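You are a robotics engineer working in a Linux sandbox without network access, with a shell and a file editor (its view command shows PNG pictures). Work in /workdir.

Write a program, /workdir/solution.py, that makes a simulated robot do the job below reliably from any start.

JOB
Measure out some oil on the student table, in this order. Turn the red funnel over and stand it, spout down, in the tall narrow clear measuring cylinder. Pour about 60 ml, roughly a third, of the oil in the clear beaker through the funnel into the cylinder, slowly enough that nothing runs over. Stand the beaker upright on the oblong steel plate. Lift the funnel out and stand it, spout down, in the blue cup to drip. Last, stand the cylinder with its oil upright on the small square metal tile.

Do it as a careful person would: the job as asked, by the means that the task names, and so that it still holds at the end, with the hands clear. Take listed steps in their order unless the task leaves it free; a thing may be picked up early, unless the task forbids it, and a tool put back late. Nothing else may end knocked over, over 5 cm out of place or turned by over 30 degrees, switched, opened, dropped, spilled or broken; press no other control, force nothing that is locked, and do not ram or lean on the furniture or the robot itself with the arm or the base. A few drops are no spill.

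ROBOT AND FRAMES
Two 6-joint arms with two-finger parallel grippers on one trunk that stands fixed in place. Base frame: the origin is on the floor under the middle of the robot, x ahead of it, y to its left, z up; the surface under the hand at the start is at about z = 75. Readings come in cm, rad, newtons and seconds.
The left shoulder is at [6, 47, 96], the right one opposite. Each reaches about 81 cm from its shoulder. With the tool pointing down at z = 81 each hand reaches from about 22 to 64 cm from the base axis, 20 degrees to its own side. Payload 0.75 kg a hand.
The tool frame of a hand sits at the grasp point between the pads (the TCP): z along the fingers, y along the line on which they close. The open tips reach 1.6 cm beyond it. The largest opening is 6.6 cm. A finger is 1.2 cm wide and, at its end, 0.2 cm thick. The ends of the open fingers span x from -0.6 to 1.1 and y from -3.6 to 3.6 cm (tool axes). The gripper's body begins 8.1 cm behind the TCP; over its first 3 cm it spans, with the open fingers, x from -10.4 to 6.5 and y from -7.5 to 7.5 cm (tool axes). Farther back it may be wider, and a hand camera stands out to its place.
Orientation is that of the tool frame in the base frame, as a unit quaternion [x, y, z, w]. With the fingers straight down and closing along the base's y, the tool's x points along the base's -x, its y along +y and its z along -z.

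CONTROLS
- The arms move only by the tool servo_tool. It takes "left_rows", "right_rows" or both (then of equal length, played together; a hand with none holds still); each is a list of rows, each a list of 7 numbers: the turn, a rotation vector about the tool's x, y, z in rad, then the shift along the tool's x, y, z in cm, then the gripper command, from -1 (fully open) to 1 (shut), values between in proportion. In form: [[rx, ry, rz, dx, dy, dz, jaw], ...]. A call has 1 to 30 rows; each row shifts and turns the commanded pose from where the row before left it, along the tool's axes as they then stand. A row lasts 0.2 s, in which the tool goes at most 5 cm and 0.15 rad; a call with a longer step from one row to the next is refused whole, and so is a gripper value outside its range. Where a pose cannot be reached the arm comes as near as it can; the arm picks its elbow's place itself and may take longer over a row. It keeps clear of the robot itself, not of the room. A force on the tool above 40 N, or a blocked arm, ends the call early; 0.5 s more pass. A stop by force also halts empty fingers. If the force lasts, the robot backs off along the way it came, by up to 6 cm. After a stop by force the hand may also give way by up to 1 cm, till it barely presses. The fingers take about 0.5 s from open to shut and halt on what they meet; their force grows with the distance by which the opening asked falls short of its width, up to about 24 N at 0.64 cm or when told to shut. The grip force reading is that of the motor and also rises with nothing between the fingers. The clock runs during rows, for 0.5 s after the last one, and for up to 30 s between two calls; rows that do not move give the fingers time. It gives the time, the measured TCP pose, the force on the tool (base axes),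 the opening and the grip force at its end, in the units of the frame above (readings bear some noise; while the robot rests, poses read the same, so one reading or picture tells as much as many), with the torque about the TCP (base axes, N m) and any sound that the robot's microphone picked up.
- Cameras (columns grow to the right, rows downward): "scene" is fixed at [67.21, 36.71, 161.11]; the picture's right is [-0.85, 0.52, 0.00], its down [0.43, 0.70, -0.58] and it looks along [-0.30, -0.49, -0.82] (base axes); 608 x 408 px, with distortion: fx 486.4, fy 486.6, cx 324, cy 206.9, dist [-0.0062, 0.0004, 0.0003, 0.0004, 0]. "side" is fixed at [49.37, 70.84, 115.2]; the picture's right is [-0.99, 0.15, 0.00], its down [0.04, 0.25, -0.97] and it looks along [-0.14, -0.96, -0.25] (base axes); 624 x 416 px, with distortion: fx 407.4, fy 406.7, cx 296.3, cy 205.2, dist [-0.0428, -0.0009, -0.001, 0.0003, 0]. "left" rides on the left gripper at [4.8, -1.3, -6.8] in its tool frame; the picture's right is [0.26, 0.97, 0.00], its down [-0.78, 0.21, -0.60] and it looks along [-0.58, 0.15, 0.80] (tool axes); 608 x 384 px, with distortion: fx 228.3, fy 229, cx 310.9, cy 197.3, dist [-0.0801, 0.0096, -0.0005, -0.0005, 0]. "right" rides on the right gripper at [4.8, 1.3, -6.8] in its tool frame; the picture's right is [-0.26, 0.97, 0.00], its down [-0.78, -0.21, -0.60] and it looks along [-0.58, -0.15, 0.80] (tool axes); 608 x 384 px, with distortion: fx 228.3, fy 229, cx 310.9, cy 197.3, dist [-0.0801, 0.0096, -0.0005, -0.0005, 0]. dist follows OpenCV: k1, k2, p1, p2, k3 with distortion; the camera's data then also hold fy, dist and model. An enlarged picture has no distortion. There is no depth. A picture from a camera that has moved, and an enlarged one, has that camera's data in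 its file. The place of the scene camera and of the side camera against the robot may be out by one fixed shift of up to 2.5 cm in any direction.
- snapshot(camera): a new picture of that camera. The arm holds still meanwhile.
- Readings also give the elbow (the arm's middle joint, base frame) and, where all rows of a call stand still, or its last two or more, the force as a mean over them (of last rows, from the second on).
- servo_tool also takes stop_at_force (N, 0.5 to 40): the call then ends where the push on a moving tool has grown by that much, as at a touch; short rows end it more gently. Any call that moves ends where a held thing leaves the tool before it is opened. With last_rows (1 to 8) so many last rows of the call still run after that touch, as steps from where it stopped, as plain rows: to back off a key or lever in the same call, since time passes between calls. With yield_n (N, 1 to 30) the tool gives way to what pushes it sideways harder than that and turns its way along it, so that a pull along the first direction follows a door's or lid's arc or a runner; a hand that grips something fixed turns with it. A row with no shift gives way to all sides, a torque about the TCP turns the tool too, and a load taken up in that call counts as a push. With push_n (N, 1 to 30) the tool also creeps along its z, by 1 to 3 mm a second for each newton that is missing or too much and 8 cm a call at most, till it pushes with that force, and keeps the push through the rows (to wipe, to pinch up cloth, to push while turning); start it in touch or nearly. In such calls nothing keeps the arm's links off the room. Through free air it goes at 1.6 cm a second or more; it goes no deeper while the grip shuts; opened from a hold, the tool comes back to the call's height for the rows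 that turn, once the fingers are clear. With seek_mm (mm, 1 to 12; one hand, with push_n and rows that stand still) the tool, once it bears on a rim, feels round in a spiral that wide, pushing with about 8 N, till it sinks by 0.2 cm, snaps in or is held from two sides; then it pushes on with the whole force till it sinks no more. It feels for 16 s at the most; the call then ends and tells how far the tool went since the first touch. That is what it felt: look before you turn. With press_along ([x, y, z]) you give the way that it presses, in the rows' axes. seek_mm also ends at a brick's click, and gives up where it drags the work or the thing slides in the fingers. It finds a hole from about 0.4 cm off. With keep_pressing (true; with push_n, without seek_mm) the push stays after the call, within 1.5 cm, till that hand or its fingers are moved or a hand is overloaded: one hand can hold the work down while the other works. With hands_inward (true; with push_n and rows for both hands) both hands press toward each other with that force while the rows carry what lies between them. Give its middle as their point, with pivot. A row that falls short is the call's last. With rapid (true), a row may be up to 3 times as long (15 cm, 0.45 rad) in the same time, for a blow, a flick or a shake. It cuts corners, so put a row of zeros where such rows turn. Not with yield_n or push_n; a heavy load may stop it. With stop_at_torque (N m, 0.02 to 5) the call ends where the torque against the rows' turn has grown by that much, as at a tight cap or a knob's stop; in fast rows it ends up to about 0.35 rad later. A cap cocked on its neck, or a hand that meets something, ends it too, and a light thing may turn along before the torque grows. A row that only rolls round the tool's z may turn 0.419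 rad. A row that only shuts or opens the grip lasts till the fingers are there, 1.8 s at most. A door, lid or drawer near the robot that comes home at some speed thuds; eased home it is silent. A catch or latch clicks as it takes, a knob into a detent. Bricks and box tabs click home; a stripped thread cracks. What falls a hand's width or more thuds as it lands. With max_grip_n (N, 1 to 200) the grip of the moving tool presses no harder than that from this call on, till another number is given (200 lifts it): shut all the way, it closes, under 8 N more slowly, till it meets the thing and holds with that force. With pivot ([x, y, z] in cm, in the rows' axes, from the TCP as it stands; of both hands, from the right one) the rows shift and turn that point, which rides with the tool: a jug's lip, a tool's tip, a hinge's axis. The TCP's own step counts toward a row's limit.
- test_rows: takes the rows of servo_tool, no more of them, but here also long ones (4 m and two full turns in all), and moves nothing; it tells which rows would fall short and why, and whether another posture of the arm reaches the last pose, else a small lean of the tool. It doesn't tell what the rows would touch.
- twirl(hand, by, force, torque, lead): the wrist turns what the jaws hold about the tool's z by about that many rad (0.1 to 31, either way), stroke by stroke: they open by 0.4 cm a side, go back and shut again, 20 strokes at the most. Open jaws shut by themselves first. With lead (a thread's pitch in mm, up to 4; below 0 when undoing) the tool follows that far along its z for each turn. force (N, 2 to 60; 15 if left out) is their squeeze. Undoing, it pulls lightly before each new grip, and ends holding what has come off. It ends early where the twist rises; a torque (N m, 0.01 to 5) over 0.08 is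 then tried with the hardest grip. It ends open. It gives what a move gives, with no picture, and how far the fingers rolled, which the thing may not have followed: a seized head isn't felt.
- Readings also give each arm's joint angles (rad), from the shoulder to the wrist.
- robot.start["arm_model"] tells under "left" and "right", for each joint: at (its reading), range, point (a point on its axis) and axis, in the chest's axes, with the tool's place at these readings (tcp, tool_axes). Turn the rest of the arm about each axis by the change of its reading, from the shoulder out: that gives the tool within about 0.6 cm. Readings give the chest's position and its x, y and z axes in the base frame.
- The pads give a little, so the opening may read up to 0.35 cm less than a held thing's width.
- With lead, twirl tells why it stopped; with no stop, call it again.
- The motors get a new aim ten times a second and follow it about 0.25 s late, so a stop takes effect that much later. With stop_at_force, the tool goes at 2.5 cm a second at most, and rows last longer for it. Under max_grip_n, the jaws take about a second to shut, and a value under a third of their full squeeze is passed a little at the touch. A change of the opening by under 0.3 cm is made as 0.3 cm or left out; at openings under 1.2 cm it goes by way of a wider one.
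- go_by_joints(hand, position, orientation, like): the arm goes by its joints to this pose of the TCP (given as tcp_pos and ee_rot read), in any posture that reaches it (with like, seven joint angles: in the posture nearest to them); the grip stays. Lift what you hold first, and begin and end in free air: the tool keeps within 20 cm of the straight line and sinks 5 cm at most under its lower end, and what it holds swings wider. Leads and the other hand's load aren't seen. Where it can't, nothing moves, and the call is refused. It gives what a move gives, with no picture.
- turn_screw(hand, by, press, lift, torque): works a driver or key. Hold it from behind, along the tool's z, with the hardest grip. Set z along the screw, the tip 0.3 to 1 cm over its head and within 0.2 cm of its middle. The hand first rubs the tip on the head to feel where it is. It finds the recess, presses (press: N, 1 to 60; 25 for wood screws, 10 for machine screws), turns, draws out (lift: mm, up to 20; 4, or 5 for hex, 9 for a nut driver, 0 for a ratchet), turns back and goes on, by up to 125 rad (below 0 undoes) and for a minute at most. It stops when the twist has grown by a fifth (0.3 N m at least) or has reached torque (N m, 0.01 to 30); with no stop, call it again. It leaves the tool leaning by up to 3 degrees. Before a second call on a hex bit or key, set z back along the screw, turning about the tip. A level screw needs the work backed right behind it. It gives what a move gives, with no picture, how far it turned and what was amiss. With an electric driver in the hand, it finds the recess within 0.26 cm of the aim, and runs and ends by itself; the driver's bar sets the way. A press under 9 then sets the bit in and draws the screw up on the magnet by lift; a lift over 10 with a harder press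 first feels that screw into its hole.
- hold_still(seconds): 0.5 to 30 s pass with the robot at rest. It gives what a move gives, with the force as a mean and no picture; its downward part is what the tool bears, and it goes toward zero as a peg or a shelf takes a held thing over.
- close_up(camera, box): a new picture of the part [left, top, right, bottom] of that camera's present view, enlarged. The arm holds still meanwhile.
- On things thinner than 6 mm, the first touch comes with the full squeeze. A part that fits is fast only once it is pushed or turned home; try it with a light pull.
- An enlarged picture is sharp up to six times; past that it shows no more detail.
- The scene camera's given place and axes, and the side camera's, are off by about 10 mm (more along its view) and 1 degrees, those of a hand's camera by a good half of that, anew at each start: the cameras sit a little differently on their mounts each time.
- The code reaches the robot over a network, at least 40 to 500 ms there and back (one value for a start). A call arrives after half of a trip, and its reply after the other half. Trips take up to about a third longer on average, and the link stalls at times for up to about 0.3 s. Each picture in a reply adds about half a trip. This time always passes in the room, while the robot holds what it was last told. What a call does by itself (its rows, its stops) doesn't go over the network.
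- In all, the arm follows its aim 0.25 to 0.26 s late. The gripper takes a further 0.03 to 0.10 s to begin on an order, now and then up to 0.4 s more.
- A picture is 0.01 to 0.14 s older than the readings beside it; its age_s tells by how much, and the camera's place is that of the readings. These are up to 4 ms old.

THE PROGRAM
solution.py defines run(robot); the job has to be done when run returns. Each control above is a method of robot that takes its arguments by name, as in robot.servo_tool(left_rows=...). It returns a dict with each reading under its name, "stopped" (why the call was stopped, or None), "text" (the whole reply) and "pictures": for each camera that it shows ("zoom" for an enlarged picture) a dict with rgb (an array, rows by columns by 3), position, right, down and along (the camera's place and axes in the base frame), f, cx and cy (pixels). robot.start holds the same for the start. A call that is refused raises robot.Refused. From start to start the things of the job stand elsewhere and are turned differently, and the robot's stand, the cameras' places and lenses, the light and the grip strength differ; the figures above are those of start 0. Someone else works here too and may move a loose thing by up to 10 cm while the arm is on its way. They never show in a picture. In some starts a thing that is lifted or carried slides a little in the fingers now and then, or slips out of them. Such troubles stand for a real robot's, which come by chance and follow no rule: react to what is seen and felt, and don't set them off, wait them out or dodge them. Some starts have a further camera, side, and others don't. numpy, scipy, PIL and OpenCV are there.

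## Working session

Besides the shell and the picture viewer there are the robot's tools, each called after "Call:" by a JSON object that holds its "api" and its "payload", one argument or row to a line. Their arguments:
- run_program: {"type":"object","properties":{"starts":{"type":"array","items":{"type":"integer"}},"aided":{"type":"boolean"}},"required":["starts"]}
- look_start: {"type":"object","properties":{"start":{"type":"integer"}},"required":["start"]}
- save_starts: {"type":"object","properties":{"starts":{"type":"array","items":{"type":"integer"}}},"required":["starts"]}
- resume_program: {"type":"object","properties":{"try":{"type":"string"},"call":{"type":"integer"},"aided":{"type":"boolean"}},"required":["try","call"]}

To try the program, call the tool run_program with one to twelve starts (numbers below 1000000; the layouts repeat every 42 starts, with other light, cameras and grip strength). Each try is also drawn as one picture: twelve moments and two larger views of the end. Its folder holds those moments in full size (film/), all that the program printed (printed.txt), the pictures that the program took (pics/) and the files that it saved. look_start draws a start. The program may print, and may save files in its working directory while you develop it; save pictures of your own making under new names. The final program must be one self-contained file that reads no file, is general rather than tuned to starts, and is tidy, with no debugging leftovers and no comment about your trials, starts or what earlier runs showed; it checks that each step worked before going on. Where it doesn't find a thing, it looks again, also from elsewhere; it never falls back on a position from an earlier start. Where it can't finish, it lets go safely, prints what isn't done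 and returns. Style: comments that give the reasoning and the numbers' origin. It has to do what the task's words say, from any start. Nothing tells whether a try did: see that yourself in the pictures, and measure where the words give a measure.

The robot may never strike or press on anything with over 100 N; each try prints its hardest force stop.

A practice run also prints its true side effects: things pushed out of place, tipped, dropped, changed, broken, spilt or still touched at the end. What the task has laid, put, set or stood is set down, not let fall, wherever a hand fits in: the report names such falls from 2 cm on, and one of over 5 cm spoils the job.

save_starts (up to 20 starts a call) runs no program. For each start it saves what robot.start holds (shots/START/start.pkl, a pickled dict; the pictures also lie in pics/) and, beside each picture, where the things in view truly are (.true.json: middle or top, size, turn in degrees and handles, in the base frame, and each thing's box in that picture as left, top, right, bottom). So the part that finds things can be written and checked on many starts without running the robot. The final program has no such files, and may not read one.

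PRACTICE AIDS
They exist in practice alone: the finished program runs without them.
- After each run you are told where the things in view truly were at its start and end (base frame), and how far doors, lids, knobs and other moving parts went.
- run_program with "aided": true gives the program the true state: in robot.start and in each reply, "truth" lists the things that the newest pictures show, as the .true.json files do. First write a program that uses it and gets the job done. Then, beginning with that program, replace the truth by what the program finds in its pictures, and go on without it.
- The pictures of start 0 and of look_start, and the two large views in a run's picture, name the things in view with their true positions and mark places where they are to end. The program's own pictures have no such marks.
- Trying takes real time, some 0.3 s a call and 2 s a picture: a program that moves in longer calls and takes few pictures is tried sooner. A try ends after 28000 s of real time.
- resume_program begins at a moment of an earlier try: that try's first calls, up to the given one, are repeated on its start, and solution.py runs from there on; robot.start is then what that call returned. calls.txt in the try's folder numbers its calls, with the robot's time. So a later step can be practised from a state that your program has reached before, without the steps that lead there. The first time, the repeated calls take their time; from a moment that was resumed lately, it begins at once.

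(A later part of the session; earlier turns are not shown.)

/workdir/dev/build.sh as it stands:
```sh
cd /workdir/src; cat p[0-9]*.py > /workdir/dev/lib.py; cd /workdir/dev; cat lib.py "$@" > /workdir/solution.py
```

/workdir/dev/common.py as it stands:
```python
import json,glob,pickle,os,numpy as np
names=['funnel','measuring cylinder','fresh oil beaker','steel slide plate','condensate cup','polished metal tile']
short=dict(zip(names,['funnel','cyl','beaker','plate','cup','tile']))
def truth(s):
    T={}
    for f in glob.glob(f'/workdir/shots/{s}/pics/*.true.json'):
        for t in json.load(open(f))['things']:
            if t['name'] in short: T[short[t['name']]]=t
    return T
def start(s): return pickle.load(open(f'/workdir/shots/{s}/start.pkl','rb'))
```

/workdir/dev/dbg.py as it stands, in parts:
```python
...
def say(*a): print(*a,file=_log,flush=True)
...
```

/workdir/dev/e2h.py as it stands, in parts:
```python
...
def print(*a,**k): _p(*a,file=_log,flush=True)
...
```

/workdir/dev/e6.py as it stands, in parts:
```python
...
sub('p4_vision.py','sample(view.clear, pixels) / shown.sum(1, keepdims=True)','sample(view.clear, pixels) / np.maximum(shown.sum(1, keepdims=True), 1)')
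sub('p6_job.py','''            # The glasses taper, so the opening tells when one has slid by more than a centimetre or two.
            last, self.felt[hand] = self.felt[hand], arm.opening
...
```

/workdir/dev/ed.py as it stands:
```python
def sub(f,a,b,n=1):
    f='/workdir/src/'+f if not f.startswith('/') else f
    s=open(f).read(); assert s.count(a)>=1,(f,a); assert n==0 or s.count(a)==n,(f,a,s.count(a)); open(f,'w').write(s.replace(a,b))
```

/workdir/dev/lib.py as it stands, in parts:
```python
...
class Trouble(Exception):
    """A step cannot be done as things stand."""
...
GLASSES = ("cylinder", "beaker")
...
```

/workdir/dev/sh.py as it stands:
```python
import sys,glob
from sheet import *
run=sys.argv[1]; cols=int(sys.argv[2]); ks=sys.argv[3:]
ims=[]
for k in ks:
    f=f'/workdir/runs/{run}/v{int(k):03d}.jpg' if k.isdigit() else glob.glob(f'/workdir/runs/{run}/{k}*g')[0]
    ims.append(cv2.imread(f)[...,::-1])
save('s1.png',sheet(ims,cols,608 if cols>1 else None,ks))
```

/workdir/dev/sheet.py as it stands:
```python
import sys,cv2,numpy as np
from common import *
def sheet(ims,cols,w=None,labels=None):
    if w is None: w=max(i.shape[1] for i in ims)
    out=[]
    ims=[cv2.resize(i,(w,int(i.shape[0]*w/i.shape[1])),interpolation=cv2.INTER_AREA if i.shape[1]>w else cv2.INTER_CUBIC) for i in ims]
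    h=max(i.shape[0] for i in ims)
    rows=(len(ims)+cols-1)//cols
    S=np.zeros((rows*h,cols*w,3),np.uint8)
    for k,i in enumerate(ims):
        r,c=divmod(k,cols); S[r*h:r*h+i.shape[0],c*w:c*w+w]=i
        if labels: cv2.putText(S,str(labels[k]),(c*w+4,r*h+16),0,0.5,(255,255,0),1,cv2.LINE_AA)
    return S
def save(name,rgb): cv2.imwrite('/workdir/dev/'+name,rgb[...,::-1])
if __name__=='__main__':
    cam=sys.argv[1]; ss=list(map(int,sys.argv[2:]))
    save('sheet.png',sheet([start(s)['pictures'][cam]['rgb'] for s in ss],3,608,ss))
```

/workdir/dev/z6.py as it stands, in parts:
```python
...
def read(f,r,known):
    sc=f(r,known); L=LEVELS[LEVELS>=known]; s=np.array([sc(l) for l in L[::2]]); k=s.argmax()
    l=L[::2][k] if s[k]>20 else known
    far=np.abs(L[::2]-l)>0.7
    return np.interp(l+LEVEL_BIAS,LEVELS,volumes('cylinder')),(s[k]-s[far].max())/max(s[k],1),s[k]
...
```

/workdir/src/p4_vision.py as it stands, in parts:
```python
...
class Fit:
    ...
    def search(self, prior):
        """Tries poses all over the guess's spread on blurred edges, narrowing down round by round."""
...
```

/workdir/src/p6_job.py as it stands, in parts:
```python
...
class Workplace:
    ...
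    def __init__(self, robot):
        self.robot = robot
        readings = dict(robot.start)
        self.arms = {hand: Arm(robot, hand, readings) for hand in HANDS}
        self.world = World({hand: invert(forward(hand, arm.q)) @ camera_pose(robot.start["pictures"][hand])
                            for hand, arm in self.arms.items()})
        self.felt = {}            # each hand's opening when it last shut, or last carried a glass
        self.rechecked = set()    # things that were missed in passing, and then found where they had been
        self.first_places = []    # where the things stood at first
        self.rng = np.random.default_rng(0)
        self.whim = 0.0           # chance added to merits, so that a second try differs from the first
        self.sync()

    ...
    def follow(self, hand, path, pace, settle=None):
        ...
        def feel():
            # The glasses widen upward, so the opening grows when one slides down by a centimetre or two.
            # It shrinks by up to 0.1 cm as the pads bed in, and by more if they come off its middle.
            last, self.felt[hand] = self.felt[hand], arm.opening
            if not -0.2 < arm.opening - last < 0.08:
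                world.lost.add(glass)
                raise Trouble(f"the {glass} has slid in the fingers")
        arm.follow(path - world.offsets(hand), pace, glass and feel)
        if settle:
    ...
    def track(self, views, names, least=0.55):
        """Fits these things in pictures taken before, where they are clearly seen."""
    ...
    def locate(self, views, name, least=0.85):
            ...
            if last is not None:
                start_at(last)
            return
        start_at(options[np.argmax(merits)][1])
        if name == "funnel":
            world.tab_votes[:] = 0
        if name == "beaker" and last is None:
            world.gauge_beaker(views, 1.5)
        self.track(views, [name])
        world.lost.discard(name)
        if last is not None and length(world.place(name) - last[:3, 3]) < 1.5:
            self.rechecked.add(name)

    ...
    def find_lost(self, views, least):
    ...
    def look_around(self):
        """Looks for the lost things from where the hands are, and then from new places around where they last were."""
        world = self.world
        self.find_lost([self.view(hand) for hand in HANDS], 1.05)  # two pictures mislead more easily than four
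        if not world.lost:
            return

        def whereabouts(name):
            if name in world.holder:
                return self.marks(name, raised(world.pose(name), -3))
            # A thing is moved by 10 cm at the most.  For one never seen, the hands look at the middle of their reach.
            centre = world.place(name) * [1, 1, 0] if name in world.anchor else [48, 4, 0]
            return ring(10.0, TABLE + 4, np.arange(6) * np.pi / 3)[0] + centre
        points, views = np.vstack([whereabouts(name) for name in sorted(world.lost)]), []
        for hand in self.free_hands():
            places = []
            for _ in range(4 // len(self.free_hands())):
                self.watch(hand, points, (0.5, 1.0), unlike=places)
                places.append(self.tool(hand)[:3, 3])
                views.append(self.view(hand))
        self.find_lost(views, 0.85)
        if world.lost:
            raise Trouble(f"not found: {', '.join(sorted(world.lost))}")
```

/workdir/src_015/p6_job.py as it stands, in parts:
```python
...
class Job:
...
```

```bash
cd /workdir/dev; bash build.sh; awk 'length>120{print FILENAME": "FNR": "length}' ../solution.py; python3 -m pyflakes ../solution.py 2>&1 | head; python3 - <<'E'
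import ast,re,collections
s=open('/workdir/solution.py').read(); t=ast.parse(s)
words=collections.Counter(re.findall(r'[A-Za-z_]\w*',s))
for n in ast.walk(t):
    if isinstance(n,(ast.FunctionDef,ast.ClassDef)) and words[n.name]<2: print('unused def',n.name)
    if isinstance(n,ast.Name) and isinstance(n.ctx,ast.Store) and words[n.id]<2: print('unused',n.id)
    if isinstance(n,ast.Attribute) and isinstance(n.ctx,ast.Store) and words[n.attr]<2: print('unused attr',n.attr)
    if isinstance(n,ast.FunctionDef):
        src=ast.get_source_segment(s,n); w=collections.Counter(re.findall(r'[A-Za-z_]\w*',src))
        for a in n.args.args:
            if w[a.arg]<2 and a.arg!='self': print('unused arg',n.name,a.arg)
E
wc -l ../solution.py; grep -n "truth\|open(\|pickle\|imwrite" ../solution.py; cp ../solution.py sol_042.py
```

```text
python3.13: No module named pyflakes
2095 ../solution.py
```

Call:
{"api": "run_program", "payload": {
  "starts": [700,701,702,703,704,705,706,707,708,709,710,711]
}}

```text
start 700: the program ran to its end; ended at 540 s after 251 calls; force stops 0; side effects: none; picture: runs/042_start700/film.png
truly, at the start (base frame, cm): funnel middle [36.3, -14.5, 81.2], turned -76.0 degrees; measuring cylinder middle [52.3, 8.1, 83.5], turned -14.0 degrees; fresh oil beaker middle [36.1, 27.2, 79.5], turned 57.0 degrees; steel slide plate middle [60.3, 19.4, 75.6], turned 163.0 degrees; condensate cup middle [53.8, -6.0, 79.5], turned 130.0 degrees; polished metal tile middle [38.8, 12.1, 75.4], turned 90.0 degrees
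truly, at the end (base frame, cm): funnel middle [54.7, -6.6, 82.0], turned -31.0 degrees; measuring cylinder middle [38.9, 12.0, 84.4], turned -14.0 degrees; valve stand middle [779.3, -208.5, 115.4], turned -90.0 degrees; fresh oil beaker middle [60.6, 19.0, 80.7], turned -80.0 degrees; steel slide plate middle [60.3, 19.4, 75.6], turned 163.0 degrees; condensate cup middle [53.8, -6.1, 79.5], turned 131.0 degrees; polished metal tile middle [38.8, 12.1, 75.4], turned 90.0 degrees; exercise sheet middle [50.0, -41.0, 75.0], its own corners [[33.8, -32.7, 75.0], [36.8, -53.5, 75.0], [66.2, -49.3, 75.0], [63.2, -28.5, 75.0]], 100% lying open
Poured about 56 ml. All is done.

start 701: the program ran to its end; ended at 605 s after 287 calls; force stops 0; side effects: none; picture: runs/042_start701/film.png
truly, at the start (base frame, cm): funnel middle [35.4, -13.1, 81.2], turned -64.0 degrees; measuring cylinder middle [48.8, 23.8, 83.5], turned -101.0 degrees; fresh oil beaker middle [39.8, 28.8, 79.5], turned 130.0 degrees; steel slide plate middle [58.5, 21.5, 75.6], turned 90.0 degrees; condensate cup middle [52.7, -4.6, 79.5], turned -146.0 degrees; polished metal tile middle [38.9, 8.3, 75.4], turned -113.0 degrees; exercise sheet middle [45.0, -46.0, 75.0], its own corners [[28.8, -37.7, 75.0], [31.8, -58.5, 75.0], [61.2, -54.3, 75.0], [58.2, -33.5, 75.0]], 100% lying open
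truly, at the end (base frame, cm): funnel middle [52.4, -5.7, 82.0], turned -123.0 degrees; measuring cylinder middle [39.0, 7.8, 84.4], turned -129.0 degrees; valve stand middle [774.3, -213.5, 115.4], turned -90.0 degrees; fresh oil beaker middle [58.5, 21.3, 80.7], turned 86.0 degrees; steel slide plate middle [58.5, 21.5, 75.6], turned 91.0 degrees; condensate cup middle [52.9, -4.8, 79.5], turned -146.0 degrees; polished metal tile middle [38.9, 8.3, 75.4], turned -113.0 degrees; exercise sheet middle [45.0, -46.0, 75.0], its own corners [[28.8, -37.7, 75.0], [31.8, -58.5, 75.0], [61.2, -54.3, 75.0], [58.2, -33.5, 75.0]], 100% lying open; index card middle [38.0, 52.0, 75.1], turned -86.0 degrees
Poured about 57 ml. All is done.

start 702: the program ran to its end; ended at 481 s after 255 calls; force stops 0; side effects: none; picture: runs/042_start702/film.png
truly, at the start (base frame, cm): funnel middle [36.3, -14.8, 81.2], turned -120.0 degrees; measuring cylinder middle [44.2, 1.5, 83.5], turned -25.0 degrees; fresh oil beaker middle [31.3, 20.8, 79.5], turned 139.0 degrees; steel slide plate middle [57.9, 25.3, 75.6], turned 62.0 degrees; condensate cup middle [60.1, 1.6, 79.5], turned 24.0 degrees; polished metal tile middle [29.7, 2.6, 75.4], turned 97.0 degrees
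truly, at the end (base frame, cm): funnel middle [59.5, 1.0, 81.9], turned -147.0 degrees; measuring cylinder middle [29.8, 2.4, 84.4], turned -41.0 degrees; valve stand middle [774.2, -213.7, 115.4], turned -90.0 degrees; fresh oil beaker middle [58.1, 24.8, 80.7], turned -149.0 degrees; steel slide plate middle [57.9, 25.3, 75.6], turned 62.0 degrees; condensate cup middle [60.2, 1.6, 79.5], turned 24.0 degrees; polished metal tile middle [29.7, 2.6, 75.4], turned 97.0 degrees; exercise sheet middle [45.0, -46.0, 75.0], its own corners [[28.8, -37.7, 75.0], [31.7, -58.5, 75.0], [61.2, -54.3, 75.0], [58.2, -33.5, 75.0]], 100% lying open; index card middle [38.0, 52.0, 75.1], turned -86.0 degrees
Poured about 60 ml. All is done.

start 703: the program ran to its end; ended at 506 s after 256 calls; force stops 0; side effects: none; picture: runs/042_start703/film.png
truly, at the start (base frame, cm): funnel middle [37.5, -12.4, 81.2], turned 48.0 degrees; measuring cylinder middle [45.3, 5.8, 83.5], turned 25.0 degrees; fresh oil beaker middle [34.0, 18.5, 79.5], turned -131.0 degrees; steel slide plate middle [67.2, 16.5, 75.6], turned 46.0 degrees; condensate cup middle [63.9, -18.3, 79.5], turned 12.0 degrees; polished metal tile middle [33.0, 3.3, 75.4], turned -174.0 degrees
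truly, at the end (base frame, cm): funnel middle [65.1, -18.4, 82.0], turned -7.0 degrees; measuring cylinder middle [33.1, 3.2, 84.4], turned 0.0 degrees; valve stand middle [774.2, -213.7, 115.4], turned -90.0 degrees; fresh oil beaker middle [67.4, 16.3, 80.7], turned -124.0 degrees; steel slide plate middle [67.2, 16.5, 75.6], turned 46.0 degrees; condensate cup middle [63.9, -18.3, 79.5], turned 12.0 degrees; polished metal tile middle [33.0, 3.3, 75.4], turned -174.0 degrees; exercise sheet middle [45.0, -46.0, 75.0], its own corners [[28.8, -37.7, 75.0], [31.7, -58.5, 75.0], [61.2, -54.3, 75.0], [58.2, -33.5, 75.0]], 100% lying open; index card middle [38.0, 52.0, 75.1], turned -86.0 degrees
Poured about 59 ml. All is done.

start 704: the program ran to its end; ended at 638 s after 258 calls; force stops 0; side effects: none; picture: runs/042_start704/film.png
truly, at the start (base frame, cm): funnel middle [34.5, -11.0, 81.2], turned 180.0 degrees; measuring cylinder middle [51.0, -1.1, 83.5], turned -76.0 degrees; fresh oil beaker middle [34.1, 18.9, 79.5], turned 3.0 degrees; steel slide plate middle [58.3, 19.7, 75.6], turned 125.0 degrees; condensate cup middle [59.1, -14.0, 79.5], turned 91.0 degrees; polished metal tile middle [30.9, 8.5, 75.4], turned -124.0 degrees
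truly, at the end (base frame, cm): funnel middle [59.6, -14.9, 82.0], turned -77.0 degrees; measuring cylinder middle [31.0, 8.2, 84.4], turned -113.0 degrees; valve stand middle [774.2, -213.7, 115.4], turned -90.0 degrees; fresh oil beaker middle [58.4, 19.5, 80.7], turned -13.0 degrees; steel slide plate middle [58.3, 19.7, 75.6], turned 125.0 degrees; condensate cup middle [59.2, -13.9, 79.5], turned 91.0 degrees; polished metal tile middle [30.9, 8.5, 75.4], turned -124.0 degrees; exercise sheet middle [45.0, -46.0, 75.0], its own corners [[28.8, -37.7, 75.0], [31.7, -58.5, 75.0], [61.2, -54.3, 75.0], [58.2, -33.5, 75.0]], 100% lying open; index card middle [38.0, 52.0, 75.1], turned -86.0 degrees
Poured about 59 ml. All is done.

start 705: the program ran to its end; ended at 700 s after 323 calls; force stops 0; side effects: none; picture: runs/042_start705/film.png
truly, at the start (base frame, cm): funnel middle [50.3, -12.4, 81.2], turned -55.0 degrees; measuring cylinder middle [31.7, 7.1, 83.5], turned -177.0 degrees; fresh oil beaker middle [43.8, 28.6, 79.5], turned 36.0 degrees; steel slide plate middle [58.3, 16.1, 75.6], turned -179.0 degrees; condensate cup middle [51.8, 5.3, 79.5], turned 43.0 degrees; polished metal tile middle [40.2, 17.7, 75.4], turned 100.0 degrees
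truly, at the end (base frame, cm): funnel middle [51.3, 5.6, 82.0], turned -164.0 degrees; measuring cylinder middle [40.4, 17.6, 84.4], turned -155.0 degrees; valve stand middle [769.3, -213.5, 115.4], turned -90.0 degrees; fresh oil beaker middle [58.9, 15.1, 80.7], turned 0.0 degrees; steel slide plate middle [58.3, 16.1, 75.6], turned -179.0 degrees; condensate cup middle [52.3, 5.9, 79.5], turned 43.0 degrees; polished metal tile middle [40.2, 17.7, 75.4], turned 100.0 degrees; exercise sheet middle [40.0, -46.0, 75.0], its own corners [[23.8, -37.7, 75.0], [26.8, -58.5, 75.0], [56.2, -54.3, 75.0], [53.2, -33.5, 75.0]], 100% lying open; index card middle [33.0, 52.0, 75.1], turned -86.0 degrees
Trouble: the right arm was stopped (stopped in row 9 (right hand): the held thing left the tool; the commanded pose is now the measured one)
Trouble: not seen in place: beaker
Trouble: not found: beaker
Trouble: not found: beaker
Poured about 59 ml. All is done.

start 706: the program ran to its end; ended at 560 s after 266 calls; force stops 0; side effects: none; picture: runs/042_start706/film.png
truly, at the start (base frame, cm): funnel middle [40.9, -21.4, 81.2], turned -110.0 degrees; measuring cylinder middle [43.4, -8.2, 83.5], turned 83.0 degrees; fresh oil beaker middle [33.6, 3.7, 79.5], turned -65.0 degrees; steel slide plate middle [53.6, 18.6, 75.6], turned -7.0 degrees; condensate cup middle [62.2, -6.3, 79.5], turned -90.0 degrees; polished metal tile middle [30.7, -7.4, 75.4], turned 165.0 degrees
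truly, at the end (base frame, cm): funnel middle [61.4, -6.3, 82.0], turned 180.0 degrees; measuring cylinder middle [30.8, -7.1, 84.4], turned 96.0 degrees; valve stand middle [774.2, -213.7, 115.4], turned -90.0 degrees; fresh oil beaker middle [53.9, 18.6, 80.7], turned 42.0 degrees; steel slide plate middle [53.6, 18.6, 75.6], turned -7.0 degrees; condensate cup middle [62.3, -6.3, 79.5], turned -90.0 degrees; polished metal tile middle [30.7, -7.4, 75.4], turned 165.0 degrees; exercise sheet middle [45.0, -46.0, 75.0], its own corners [[28.8, -37.7, 75.0], [31.7, -58.5, 75.0], [61.2, -54.3, 75.0], [58.2, -33.5, 75.0]], 100% lying open; index card middle [38.0, 52.0, 75.1], turned -86.0 degrees
Poured about 58 ml. All is done.

start 707: the program ran to its end; ended at 494 s after 259 calls; force stops 0; side effects: none; picture: runs/042_start707/film.png
truly, at the start (base frame, cm): funnel middle [37.5, -18.4, 81.2], turned 173.0 degrees; measuring cylinder middle [43.7, 2.8, 83.5], turned -37.0 degrees; fresh oil beaker middle [27.8, 11.8, 79.5], turned 144.0 degrees; steel slide plate middle [52.4, 16.3, 75.6], turned -25.0 degrees; condensate cup middle [61.8, 0.4, 79.5], turned 51.0 degrees; polished metal tile middle [28.7, -1.0, 75.4], turned 108.0 degrees
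truly, at the end (base frame, cm): funnel middle [62.3, -0.5, 82.0], turned -63.0 degrees; measuring cylinder middle [29.0, -1.1, 84.4], turned -61.0 degrees; valve stand middle [769.2, -223.7, 115.4], turned -90.0 degrees; fresh oil beaker middle [52.8, 15.7, 80.7], turned -142.0 degrees; steel slide plate middle [52.4, 16.3, 75.6], turned -25.0 degrees; condensate cup middle [61.8, 0.4, 79.5], turned 51.0 degrees; polished metal tile middle [28.7, -1.0, 75.4], turned 108.0 degrees; index card middle [33.0, 42.0, 75.1], turned -86.0 degrees; index card middle [50.0, 40.0, 75.1], turned -96.0 degrees
Poured about 62 ml. All is done.

start 708: the program ran to its end; ended at 543 s after 269 calls; force stops 0; side effects: none; picture: runs/042_start708/film.png
truly, at the start (base frame, cm): funnel middle [40.9, -18.8, 81.2], turned -96.0 degrees; measuring cylinder middle [44.8, -5.8, 83.5], turned 47.0 degrees; fresh oil beaker middle [35.7, 17.5, 79.5], turned 161.0 degrees; steel slide plate middle [56.8, 11.6, 75.6], turned -100.0 degrees; condensate cup middle [55.9, -8.9, 79.5], turned 59.0 degrees; polished metal tile middle [30.2, 3.0, 75.4], turned 122.0 degrees
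truly, at the end (base frame, cm): funnel middle [55.0, -9.2, 82.0], turned -164.0 degrees; measuring cylinder middle [30.6, 2.8, 84.4], turned 131.0 degrees; valve stand middle [769.2, -223.7, 115.4], turned -90.0 degrees; fresh oil beaker middle [56.9, 11.3, 80.7], turned 137.0 degrees; steel slide plate middle [56.8, 11.6, 75.6], turned -100.0 degrees; condensate cup middle [55.9, -8.9, 79.5], turned 59.0 degrees; polished metal tile middle [30.2, 3.0, 75.4], turned 122.0 degrees; index card middle [33.0, 42.0, 75.1], turned -86.0 degrees; index card middle [50.0, 40.0, 75.1], turned -96.0 degrees
Poured about 59 ml. All is done.

start 709: the program ran to its end; ended at 515 s after 267 calls; force stops 0; side effects: none; picture: runs/042_start709/film.png
truly, at the start (base frame, cm): funnel middle [36.7, -10.1, 81.2], turned 123.0 degrees; measuring cylinder middle [44.7, 8.0, 83.5], turned 83.0 degrees; valve stand middle [774.3, -203.5, 115.4], turned -90.0 degrees; fresh oil beaker middle [45.6, 18.6, 79.5], turned 159.0 degrees; steel slide plate middle [58.4, 18.9, 75.6], turned 67.0 degrees; condensate cup middle [53.1, -6.4, 79.5], turned 132.0 degrees; polished metal tile middle [35.9, 4.5, 75.4], turned 61.0 degrees
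truly, at the end (base frame, cm): funnel middle [53.9, -7.1, 82.0], turned -51.0 degrees; measuring cylinder middle [35.9, 4.3, 84.4], turned 71.0 degrees; valve stand middle [774.3, -203.5, 115.4], turned -90.0 degrees; fresh oil beaker middle [58.7, 18.8, 80.7], turned 146.0 degrees; steel slide plate middle [58.4, 18.9, 75.6], turned 67.0 degrees; condensate cup middle [53.2, -6.3, 79.5], turned 132.0 degrees; polished metal tile middle [35.9, 4.5, 75.4], turned 61.0 degrees; exercise sheet middle [45.0, -36.0, 75.0], its own corners [[28.8, -27.7, 75.0], [31.8, -48.5, 75.0], [61.2, -44.3, 75.0], [58.2, -23.5, 75.0]], 100% lying open
Poured about 61 ml. All is done.

start 710: the program ran to its end; ended at 524 s after 270 calls; force stops 0; side effects: none; picture: runs/042_start710/film.png
truly, at the start (base frame, cm): funnel middle [30.1, -3.8, 81.2], turned -115.0 degrees; measuring cylinder middle [42.3, 2.6, 83.5], turned -84.0 degrees; fresh oil beaker middle [42.6, 28.1, 79.5], turned -162.0 degrees; steel slide plate middle [57.0, 30.2, 75.6], turned -40.0 degrees; condensate cup middle [61.2, 11.5, 79.5], turned -172.0 degrees; polished metal tile middle [42.7, 18.0, 75.4], turned 74.0 degrees
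truly, at the end (base frame, cm): funnel middle [62.1, 10.6, 82.0], turned -51.0 degrees; measuring cylinder middle [42.9, 17.7, 84.4], turned -73.0 degrees; valve stand middle [769.2, -213.7, 115.4], turned -90.0 degrees; fresh oil beaker middle [57.1, 30.4, 80.7], turned -109.0 degrees; steel slide plate middle [57.0, 30.2, 75.6], turned -40.0 degrees; condensate cup middle [61.3, 11.5, 79.5], turned -172.0 degrees; polished metal tile middle [42.7, 18.0, 75.4], turned 74.0 degrees; exercise sheet middle [40.0, -46.0, 75.0], its own corners [[23.8, -37.7, 75.0], [26.7, -58.5, 75.0], [56.2, -54.3, 75.0], [53.2, -33.5, 75.0]], 100% lying open; index card middle [33.0, 52.0, 75.1], turned -86.0 degrees
Poured about 62 ml. All is done.

start 711: the program ran to its end; ended at 552 s after 264 calls; force stops 0; side effects: none; picture: runs/042_start711/film.png
truly, at the start (base frame, cm): funnel middle [37.8, -16.3, 81.2], turned -129.0 degrees; measuring cylinder middle [51.8, 10.6, 83.5], turned -167.0 degrees; fresh oil beaker middle [36.2, 33.3, 79.5], turned 164.0 degrees; steel slide plate middle [57.7, 25.5, 75.6], turned -162.0 degrees; condensate cup middle [56.2, -9.1, 79.5], turned -133.0 degrees; polished metal tile middle [27.2, 9.6, 75.4], turned 80.0 degrees
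truly, at the end (base frame, cm): funnel middle [56.8, -10.0, 82.0], turned -51.0 degrees; measuring cylinder middle [27.7, 9.6, 84.4], turned 146.0 degrees; valve stand middle [769.2, -208.7, 115.4], turned -90.0 degrees; fresh oil beaker middle [57.3, 25.3, 80.7], turned -158.0 degrees; steel slide plate middle [57.7, 25.5, 75.6], turned -162.0 degrees; condensate cup middle [56.2, -9.2, 79.5], turned -132.0 degrees; polished metal tile middle [27.2, 9.6, 75.4], turned 80.0 degrees; exercise sheet middle [40.0, -41.0, 75.0], its own corners [[23.8, -32.7, 75.0], [26.7, -53.5, 75.0], [56.2, -49.3, 75.0], [53.2, -28.5, 75.0]], 100% lying open
Poured about 58 ml. All is done.
```

View /workdir/runs/042_start705/film.png

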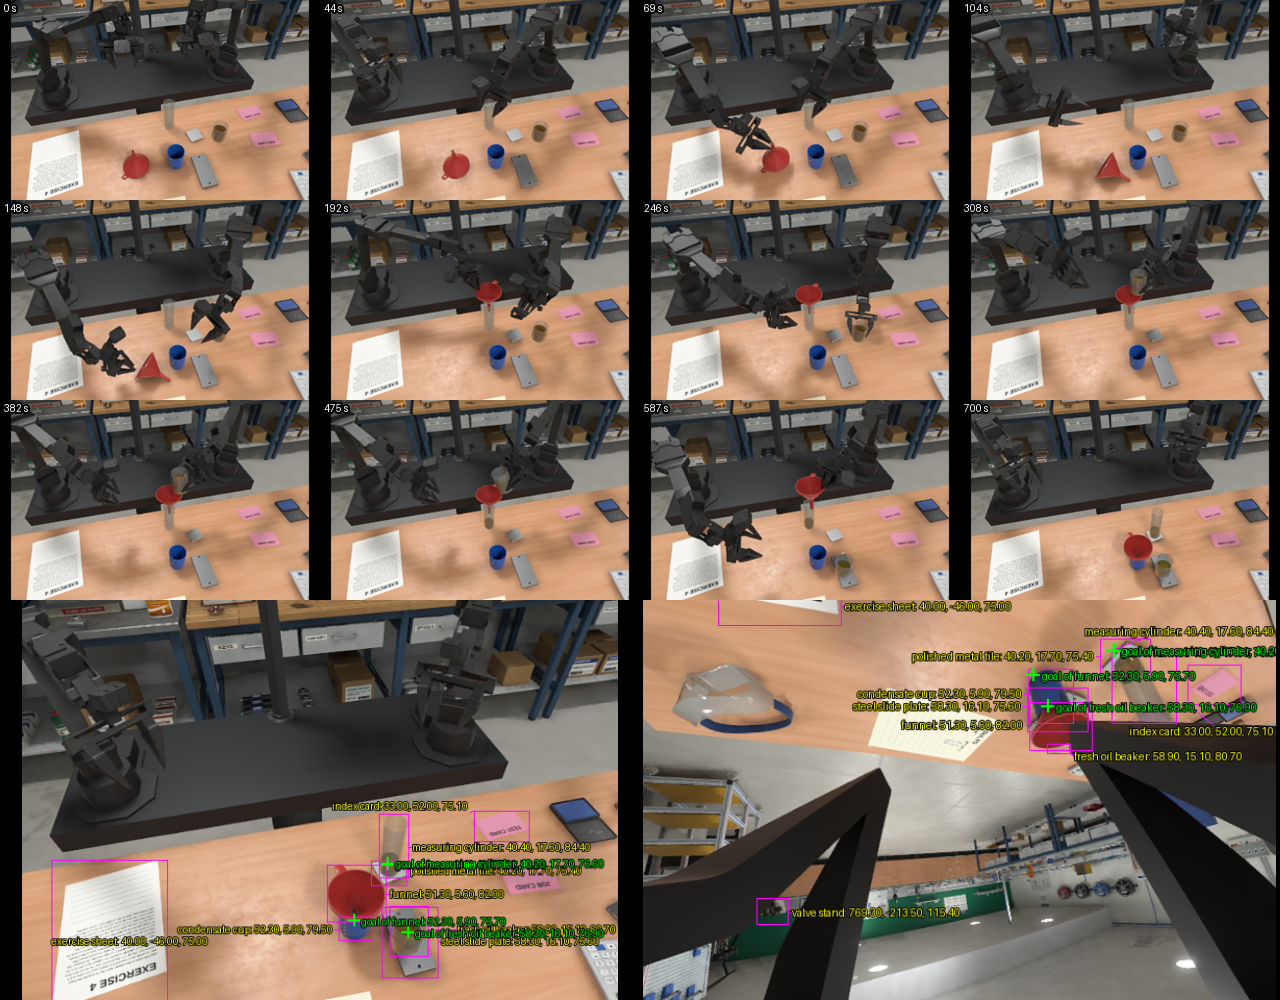

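```bash
cd /workdir/runs; ls 042_start705/film 042_start705/pics | tr '\n' ' ' | cut -c1-2500; echo; grep -n "go_by_joints" 042_start705/calls.txt; python3 -c "
from PIL import Image; import glob
for f in sorted(glob.glob('042_start705/film/*'))[-4:]:
    print(f, Image.open(f).size if f.endswith('png') else open(f).read()[:500])"
```

```text
042_start705/film: 00_0s.png 01_44s.png 02_69s.png 03_104s.png 04_148s.png 05_192s.png 06_246s.png 07_308s.png 08_382s.png 09_475s.png 10_587s.png 11_700s.png  042_start705/pics: 000_left.json 000_left.png 000_right.json 000_right.png 000_scene.json 000_scene.png 000_side.json 000_side.png 002_left.json 002_left.png 005_left.json 005_left.png 007_left.json 007_left.png 010_right.json 010_right.png 013_right.json 013_right.png 015_right.json 015_right.png 021_left.json 021_left.png 022_right.json 022_right.png 024_right.json 024_right.png 027_right.json 027_right.png 029_right.json 029_right.png 036_right.json 036_right.png 037_left.json 037_left.png 049_left.json 049_left.png 050_right.json 050_right.png 053_left.json 053_left.png 056_left.json 056_left.png 058_right.json 058_right.png 062_right.json 062_right.png 067_left.json 067_left.png 068_right.json 068_right.png 070_right.json 070_right.png 073_right.json 073_right.png 075_right.json 075_right.png 080_right.json 080_right.png 081_left.json 081_left.png 085_left.json 085_left.png 086_right.json 086_right.png 090_right.json 090_right.png 091_left.json 091_left.png 099_right.json 099_right.png 100_left.json 100_left.png 105_left.json 105_left.png 112_left.json 112_left.png 113_right.json 113_right.png 116_left.json 116_left.png 121_left.json 121_left.png 124_left.json 124_left.png 125_left.json 125_left.png 131_left.json 131_left.png 132_right.json 132_right.png 139_left.json 139_left.png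 140_right.json 140_right.png 146_left.json 146_left.png 147_right.json 147_right.png 149_left.json 149_left.png 150_right.json 150_right.png 153_right.json 153_right.png 155_right.json 155_right.png 157_right.json 157_right.png 159_right.json 159_right.png 162_left.json 162_left.png 163_right.json 163_right.png 165_right.json 165_right.png 167_right.json 167_right.png 171_right.json 171_right.png 173_right.json 173_right.png 175_left.json 175_left.png 176_right.json 176_right.png 178_right.json 178_right.png 181_right.json 181_right.png 184_right.json 184_right.png 186_right.json 186_right.png 187_left.json 187_left.png 188_right.json 188_right.png 191_left.json 191_left.png 192_right.json 192_right.png 195_left.json 195_left.png 196_right.json 196_right.png 197_right.json 197_right.png 204_zoom.json 204_zoom.png 209_zoom.json 209_zoom.png 213_zoom.json 213_zoom.png 217_zoom.json 217_zoom.png 219_zoom.json 219_zoom.png 222_zoom.json 222_zoom.png 224_zoom.json 224_zoom.png 227_zoom.json 227_zoom.png 230_zoom.json 230_z

1:1 1.2 s go_by_joints
7:7 13.1 s go_by_joints
32:32 82.0 s go_by_joints
042_start705/film/08_382s.png (640, 400)
042_start705/film/09_475s.png (640, 400)
042_start705/film/10_587s.png (640, 400)
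042_start705/film/11_700s.png (640, 400)
```

```bash
cd /workdir/dev; python3 sh.py 042_start705 3 pics/139_ pics/140_ pics/146_ pics/147_ pics/153_ pics/155_ pics/157_ pics/159_ pics/186_
```

```text
(no output)
```

View /workdir/dev/s1.png

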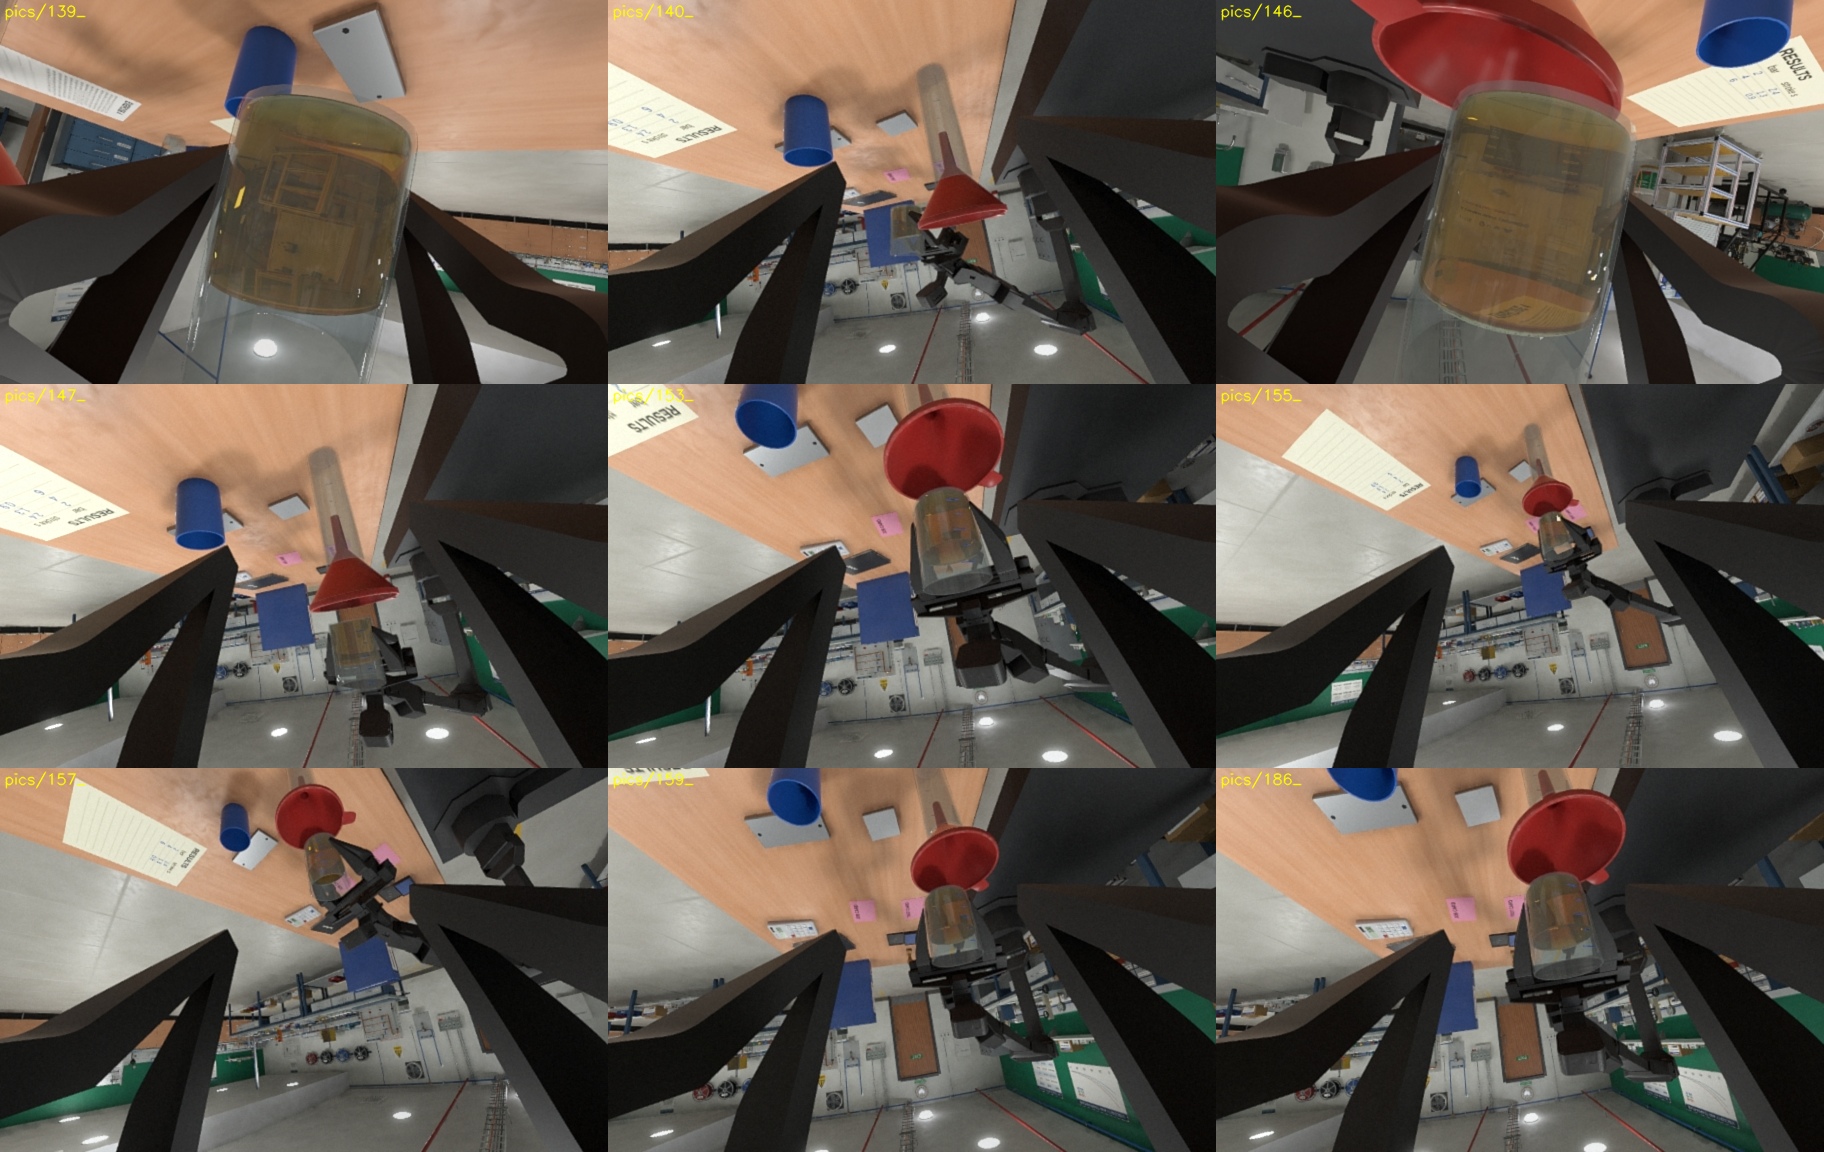

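```bash
cd /workdir/dev; head -c 1500 rp5.py; echo; cat ../runs/042_start705/pics/146_left.json | tr -d ' \n' | cut -c1-700; echo; grep -n "def " common.py; sed -n '120,147p' ../runs/042_start705/calls.txt | tr '\n' ';'
```

```text
from rp3 import *
name,want=sys.argv[1:3]
ims=[]
_fit=World.fit
def fit(s,view,n,doubt=SURE):
    f=_fit(s,view,n,doubt)
    if n==name:
        print(f' {view.hand[0]}{np.abs(doubt).max():.1f} {f.matched}/{f.seen}',f.change if view.hand!=s.holder[n] else '',end='\n' if view.hand!=s.holder[n] else '')
        if view.hand!=s.holder[n]:
            c=f.pixels.mean(0).astype(int); x0,y0=max(c[0]-45,0),max(c[1]-70,0)
            im=cv2.resize(view.rgb.astype(np.uint8)[y0:y0+150,x0:x0+90],None,fx=4,fy=4,interpolation=cv2.INTER_CUBIC)
            for p,h in zip(f.pixels,f.hits): cv2.circle(im,tuple(((p-[x0,y0]+0.5)*4).astype(int).tolist()),2,(0,255,0) if h else (255,0,255),-1)
            ims.append(im)
    return f
World.fit=fit
_s=World.sight
def sight(s,views,n):
    r=_s(s,views,n)
    if n==name: print('  =>',[(f.view.hand[0],f.matched,f.seen) for f in r],centre_of(s,n),s.fill)
    return r
World.sight=sight
for run,D,ks in episodes(name):
    if run.endswith(want):
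        V={j:view_of(run,D,j) for j in ks}; print(replay(run,D,ks,V,name,'O')); print([D[k][3][name]['centre'] for k in ks]); print(centre_of(world_of(D[ks[-1]][2]),'cup')[0]-D[ks[-1]][3]['cup']['centre'])
save('s1.png',np.hstack([ims[i] for i in (0,1,6,7,8,-1)]))

{"position":[30.18,18.98,103.08],"right":[0.8684,0.3971,-0.297],"down":[0.2484,0.1701,0.9537],"along":[0.4291,-0.9019,0.0491],"f":228.3,"cx":310.9,"cy":197.3,"fy":229.0,"dist":[-0.0801,0.0096,-0.0005,-0.0005,0],"model":"radial","age_s":0.042}

4:def truth(s):
10:def start(s): return pickle.load(open(f'/workdir/shots/{s}/start.pkl','rb'))
120 281.2 s snapshot;121 281.5 s snapshot;122 284.1 s servo_tool;123 284.2 s snapshot;124 284.5 s snapshot;125 289.7 s servo_tool;126 289.8 s snapshot;127 294.5 s servo_tool;128 294.6 s snapshot;129 299.9 s servo_tool;130 300.0 s snapshot;131 304.2 s servo_tool;132 304.4 s snapshot;133 308.4 s servo_tool;134 308.6 s snapshot;135 308.9 s snapshot;136 310.9 s servo_tool;137 311.1 s snapshot;138 316.7 s servo_tool;139 316.9 s snapshot;140 320.9 s servo_tool;141 324.8 s servo_tool;142 325.0 s snapshot;143 327.2 s servo_tool;144 327.4 s snapshot;145 331.5 s servo_tool;146 331.7 s snapshot;147 332.0 s snapshot;
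```

Call:
{"api": "save_starts", "payload": {
  "starts": [705]
}}

```text
shots/705: start.pkl, pics/000_scene.true.json, pics/000_right.true.json, pics/000_left.true.json, pics/000_side.true.json
```

```bash
cd /workdir/dev; bash build.sh dbg.py
```

```text
(no output)
```

Call:
{"api": "run_program", "payload": {
  "starts": [705],
  "aided": true
}}

```text
start 705: the program ran to its end; ended at 561 s after 272 calls; force stops 0; side effects: none; picture: runs/044_start705/film.png
truly, at the start (base frame, cm): funnel middle [50.3, -12.4, 81.2], turned -55.0 degrees; measuring cylinder middle [31.7, 7.1, 83.5], turned -177.0 degrees; fresh oil beaker middle [43.8, 28.6, 79.5], turned 36.0 degrees; steel slide plate middle [58.3, 16.1, 75.6], turned -179.0 degrees; condensate cup middle [51.8, 5.3, 79.5], turned 43.0 degrees; polished metal tile middle [40.2, 17.7, 75.4], turned 100.0 degrees
truly, at the end (base frame, cm): funnel middle [51.1, 4.9, 81.9], turned -165.0 degrees; measuring cylinder middle [40.8, 17.7, 84.4], turned -154.0 degrees; valve stand middle [769.3, -213.5, 115.4], turned -90.0 degrees; fresh oil beaker middle [58.5, 15.9, 80.7], turned -16.0 degrees; steel slide plate middle [58.3, 16.1, 75.6], turned -179.0 degrees; condensate cup middle [51.8, 5.3, 79.5], turned 43.0 degrees; polished metal tile middle [40.2, 17.7, 75.4], turned 100.0 degrees; exercise sheet middle [40.0, -46.0, 75.0], its own corners [[23.8, -37.7, 75.0], [26.8, -58.5, 75.0], [56.2, -54.3, 75.0], [53.2, -33.5, 75.0]], 100% lying open; index card middle [33.0, 52.0, 75.1], turned -86.0 degrees
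Poured about 63 ml. All is done.
```

```bash
cd /workdir/runs; awk '/pick beaker/{f=1} /set_down beaker/{f=0} f' 044_start705/log.txt | cut -c1-150 | head -32; cd ../dev; cat > t8.py <<'E'
# quality of held-glass fits in all dumps since 038
import glob,re,numpy as np
own=[];oth=[]
for f in sorted(glob.glob('/workdir/runs/0[2-4]*/log.txt')):
    L=open(f).read().split('\n')
    for i,l in enumerate(L):
        if l.startswith('   err  bea') and 'tilt' in l and i>2:
            q=[re.search(r'bea(!?)\*? (\d+)/(\d+)',x) for x in L[i-2:i] if x.startswith('   v')]
            if len(q)==2 and all(q): own.append([int(m[2])/(int(m[3])+4) for m in q]+[f.split('/')[3]])
a=np.array([o[:2] for o in own]); print(len(a),'best-view quality pct',np.percentile(a.max(1),[0,1,2,5,10,50]).round(2),'worst',np.percentile(a.min(1),[0,1,2,5,10,50]).round(2))
print('none good',(a.max(1)<=0.5).sum(),'absent',((a.max(1)<=0.5)&(a.min(1)<0.35)).sum(),[o[2] for o in own if max(o[:2])<=0.5])
E
python3 t8.py
```

```text
[76 t167] pick beaker
  [77] go r [ 0.64  0.46  1.34  0.89  0.9  -1.3 ] tcp [ 45.  -2. 100.] miss 0.25
  [79] go l [ 0.73 -0.16  2.33  0.01  0.47 -1.16] tcp [32. 23. 92.] miss 0.47
   v29 l  cup 42/42 fun 48/48 pla 52/52 til 40/40 cyl 50/55
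   v30 r  cup 17/17 fun 24/26 pla 37/38 til 24/24 bea 66/66
  [82] go l [ 0.48  0.4   2.67  0.18 -0.92  0.02] tcp [38. 31. 80.] miss 0.59
   v31 l  cup 24/24 pla 19/20 til 40/40 bea 46/60
   v32 l  cup 21/21 til 40/40 bea 48/60
   gauge 5.66
   v34 l  cup 18/19 til 27/28 bea 53/58
  [92] shut left 6.26 miss 0.18
   v35 l  cup 29/29 pla 20/20 til 18/18 bea 42/50
   v36 r  cup 18/18 fun 25/26 pla 36/38 til 25/25 bea 46/56
   err  bea [-0.36  0.02 -0.06] tilt 1/1 z79.0
  [97] go r [ 0.55  0.51  1.11  0.64  1.49 -1.57] tcp [ 43. -10. 101.] miss 0.25
  [101] go l [ 0.57 -0.01  2.21  0.49  0.1  -0.48] tcp [43. 21. 95.] miss 0.54
   v37 l  cup 38/38 pla 45/45 bea 38/50
   v38 r  cup 52/52 fun 64/72 pla 32/35 til 40/40 cyl 50/52 bea 44/56
   err  bea [-0.37  0.14  0.01] tilt 8/8 z91.8
  [107] go l [ 0.68 -0.08  2.1   1.21  0.57 -1.44] tcp [ 33.  11. 102.] miss 0.65
   v39 l  cup 30/30 fun 23/26 bea! 25/50
   v40 r  cup 52/52 fun 63/72 pla 32/35 til 40/40 cyl 50/53 bea 33/58
   err  bea [-0.34  0.05  0.05] tilt 2/1 z98.6
[109 t226] dose left
   [121 t256] v43 tilt 36.5/35 holds 174 fill 5.66 level 0.25 ml 1.3
   [124 t267] v44 tilt 47.4/46 holds 144 fill 5.61 level 0.25 ml 1.3
   [127 t277] v45 tilt 54.9/54 holds 116 fill 5.61 level 1.31 ml 17.4
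   [129 t282] v46 tilt 54.9/54 holds 116 fill 5.04 level 1.69 ml 23.1
   [131 t287] v47 tilt 54.9/54 holds 116 fill 4.84 level 1.73 ml 23.8
   [134 t296] v48 tilt 61.5/60 holds 85 fill 4.82 level 3.39 ml 49.4
   [136 t301] v49 tilt 61.5/60 holds 85 fill 3.88 level 3.79 ml 55.7
   [138 t306] v50 tilt 61.5/60 holds 85 fill 3.65 level 3.75 ml 55.0
392 best-view quality pct [0.42 0.53 0.54 0.57 0.61 0.74] worst [0.12 0.26 0.29 0.37 0.47 0.64]
none good 1 absent 1 ['025_start412']
```

```bash
cd /workdir/dev; python3 sh.py 044_start705 2 37 38 39 40
```

```text
(no output)
```

View /workdir/dev/s1.png

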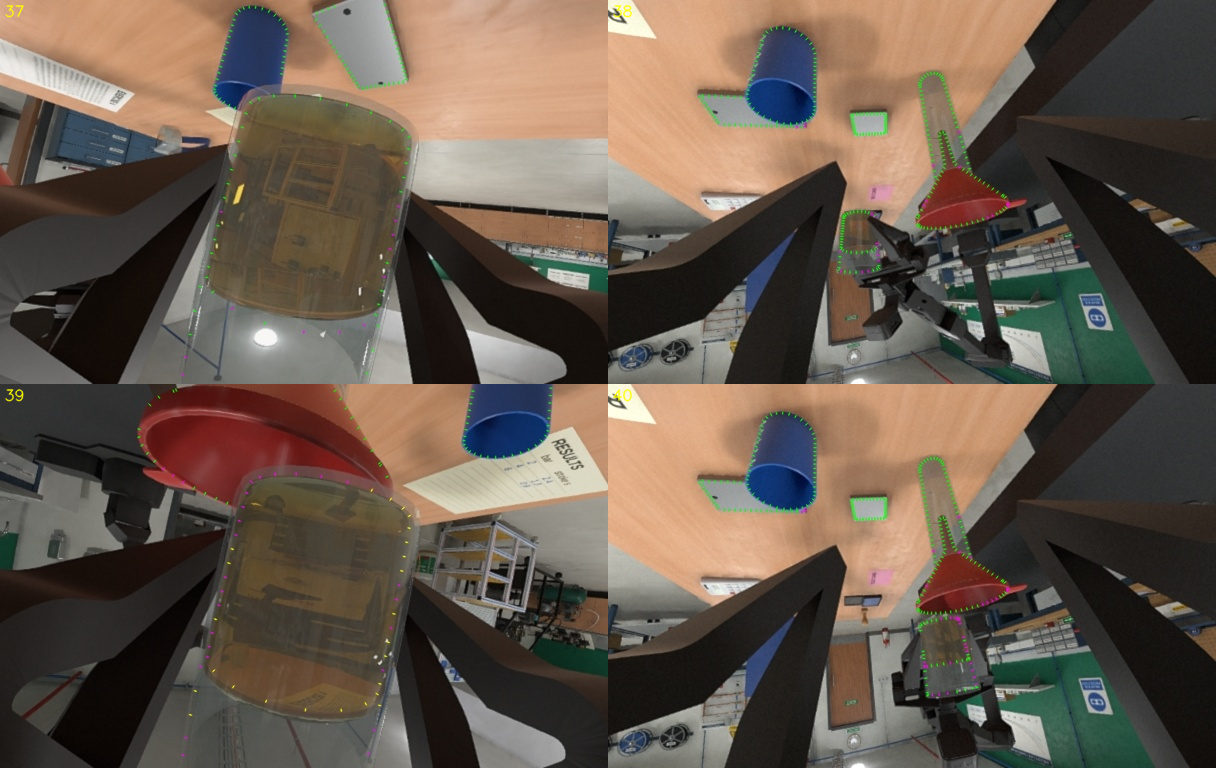

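```bash
cd /workdir/dev; cp -r ../src ../src_042; cat > e7.py <<'E'
from ed import sub
sub('p6_job.py','''        self.rechecked = set()    # things''','''        self.slid = set()         # glasses that were felt to slide, and have not been seen since
        self.rechecked = set()    # things''')
sub('p6_job.py','''                world.lost.add(glass)
''','''                world.lost.add(glass)
                self.slid.add(glass)
''')
sub('p6_job.py','''        self.track(views, [name])
        world.lost.discard(name)
''','''        self.track(views, [name])
        world.lost.discard(name)
        self.slid.discard(name)
''')
sub('p6_job.py','''        self.find_lost(views, 0.85)
''','''        self.find_lost(views, 0.85)
        # Before a dark background a glass hardly shows.  If the fingers hold it and felt no slide, it sits as it did.
        unmoved = world.lost.intersection(world.holder, GLASSES) - self.slid
        world.lost -= unmoved
        self.rechecked |= unmoved
''')
E
python3 e7.py; cat > inj3.py <<'E'
# ===== false-alarm injection (development only) =====
FA=set()
_conf=Job.confirm
def confirm(s,hands,*names):
    _conf(s,hands,*names)
    for n in GLASSES:
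        if n in s.world.holder and n not in FA and len(names)>=2 and n in names:
            FA.add(n); say('   INJECT false alarm',n); s.world.lost.add(n); raise Trouble('false alarm '+n)
Job.confirm=confirm
_loc3=Job.locate
def loc3(s,views,name,least=0.85): _loc3(s,views,name,9.0 if name in s.world.holder and name not in s.slid else least)
Job.locate=loc3
E
bash build.sh dbg.py inj3.py
```

```text
(no output)
```

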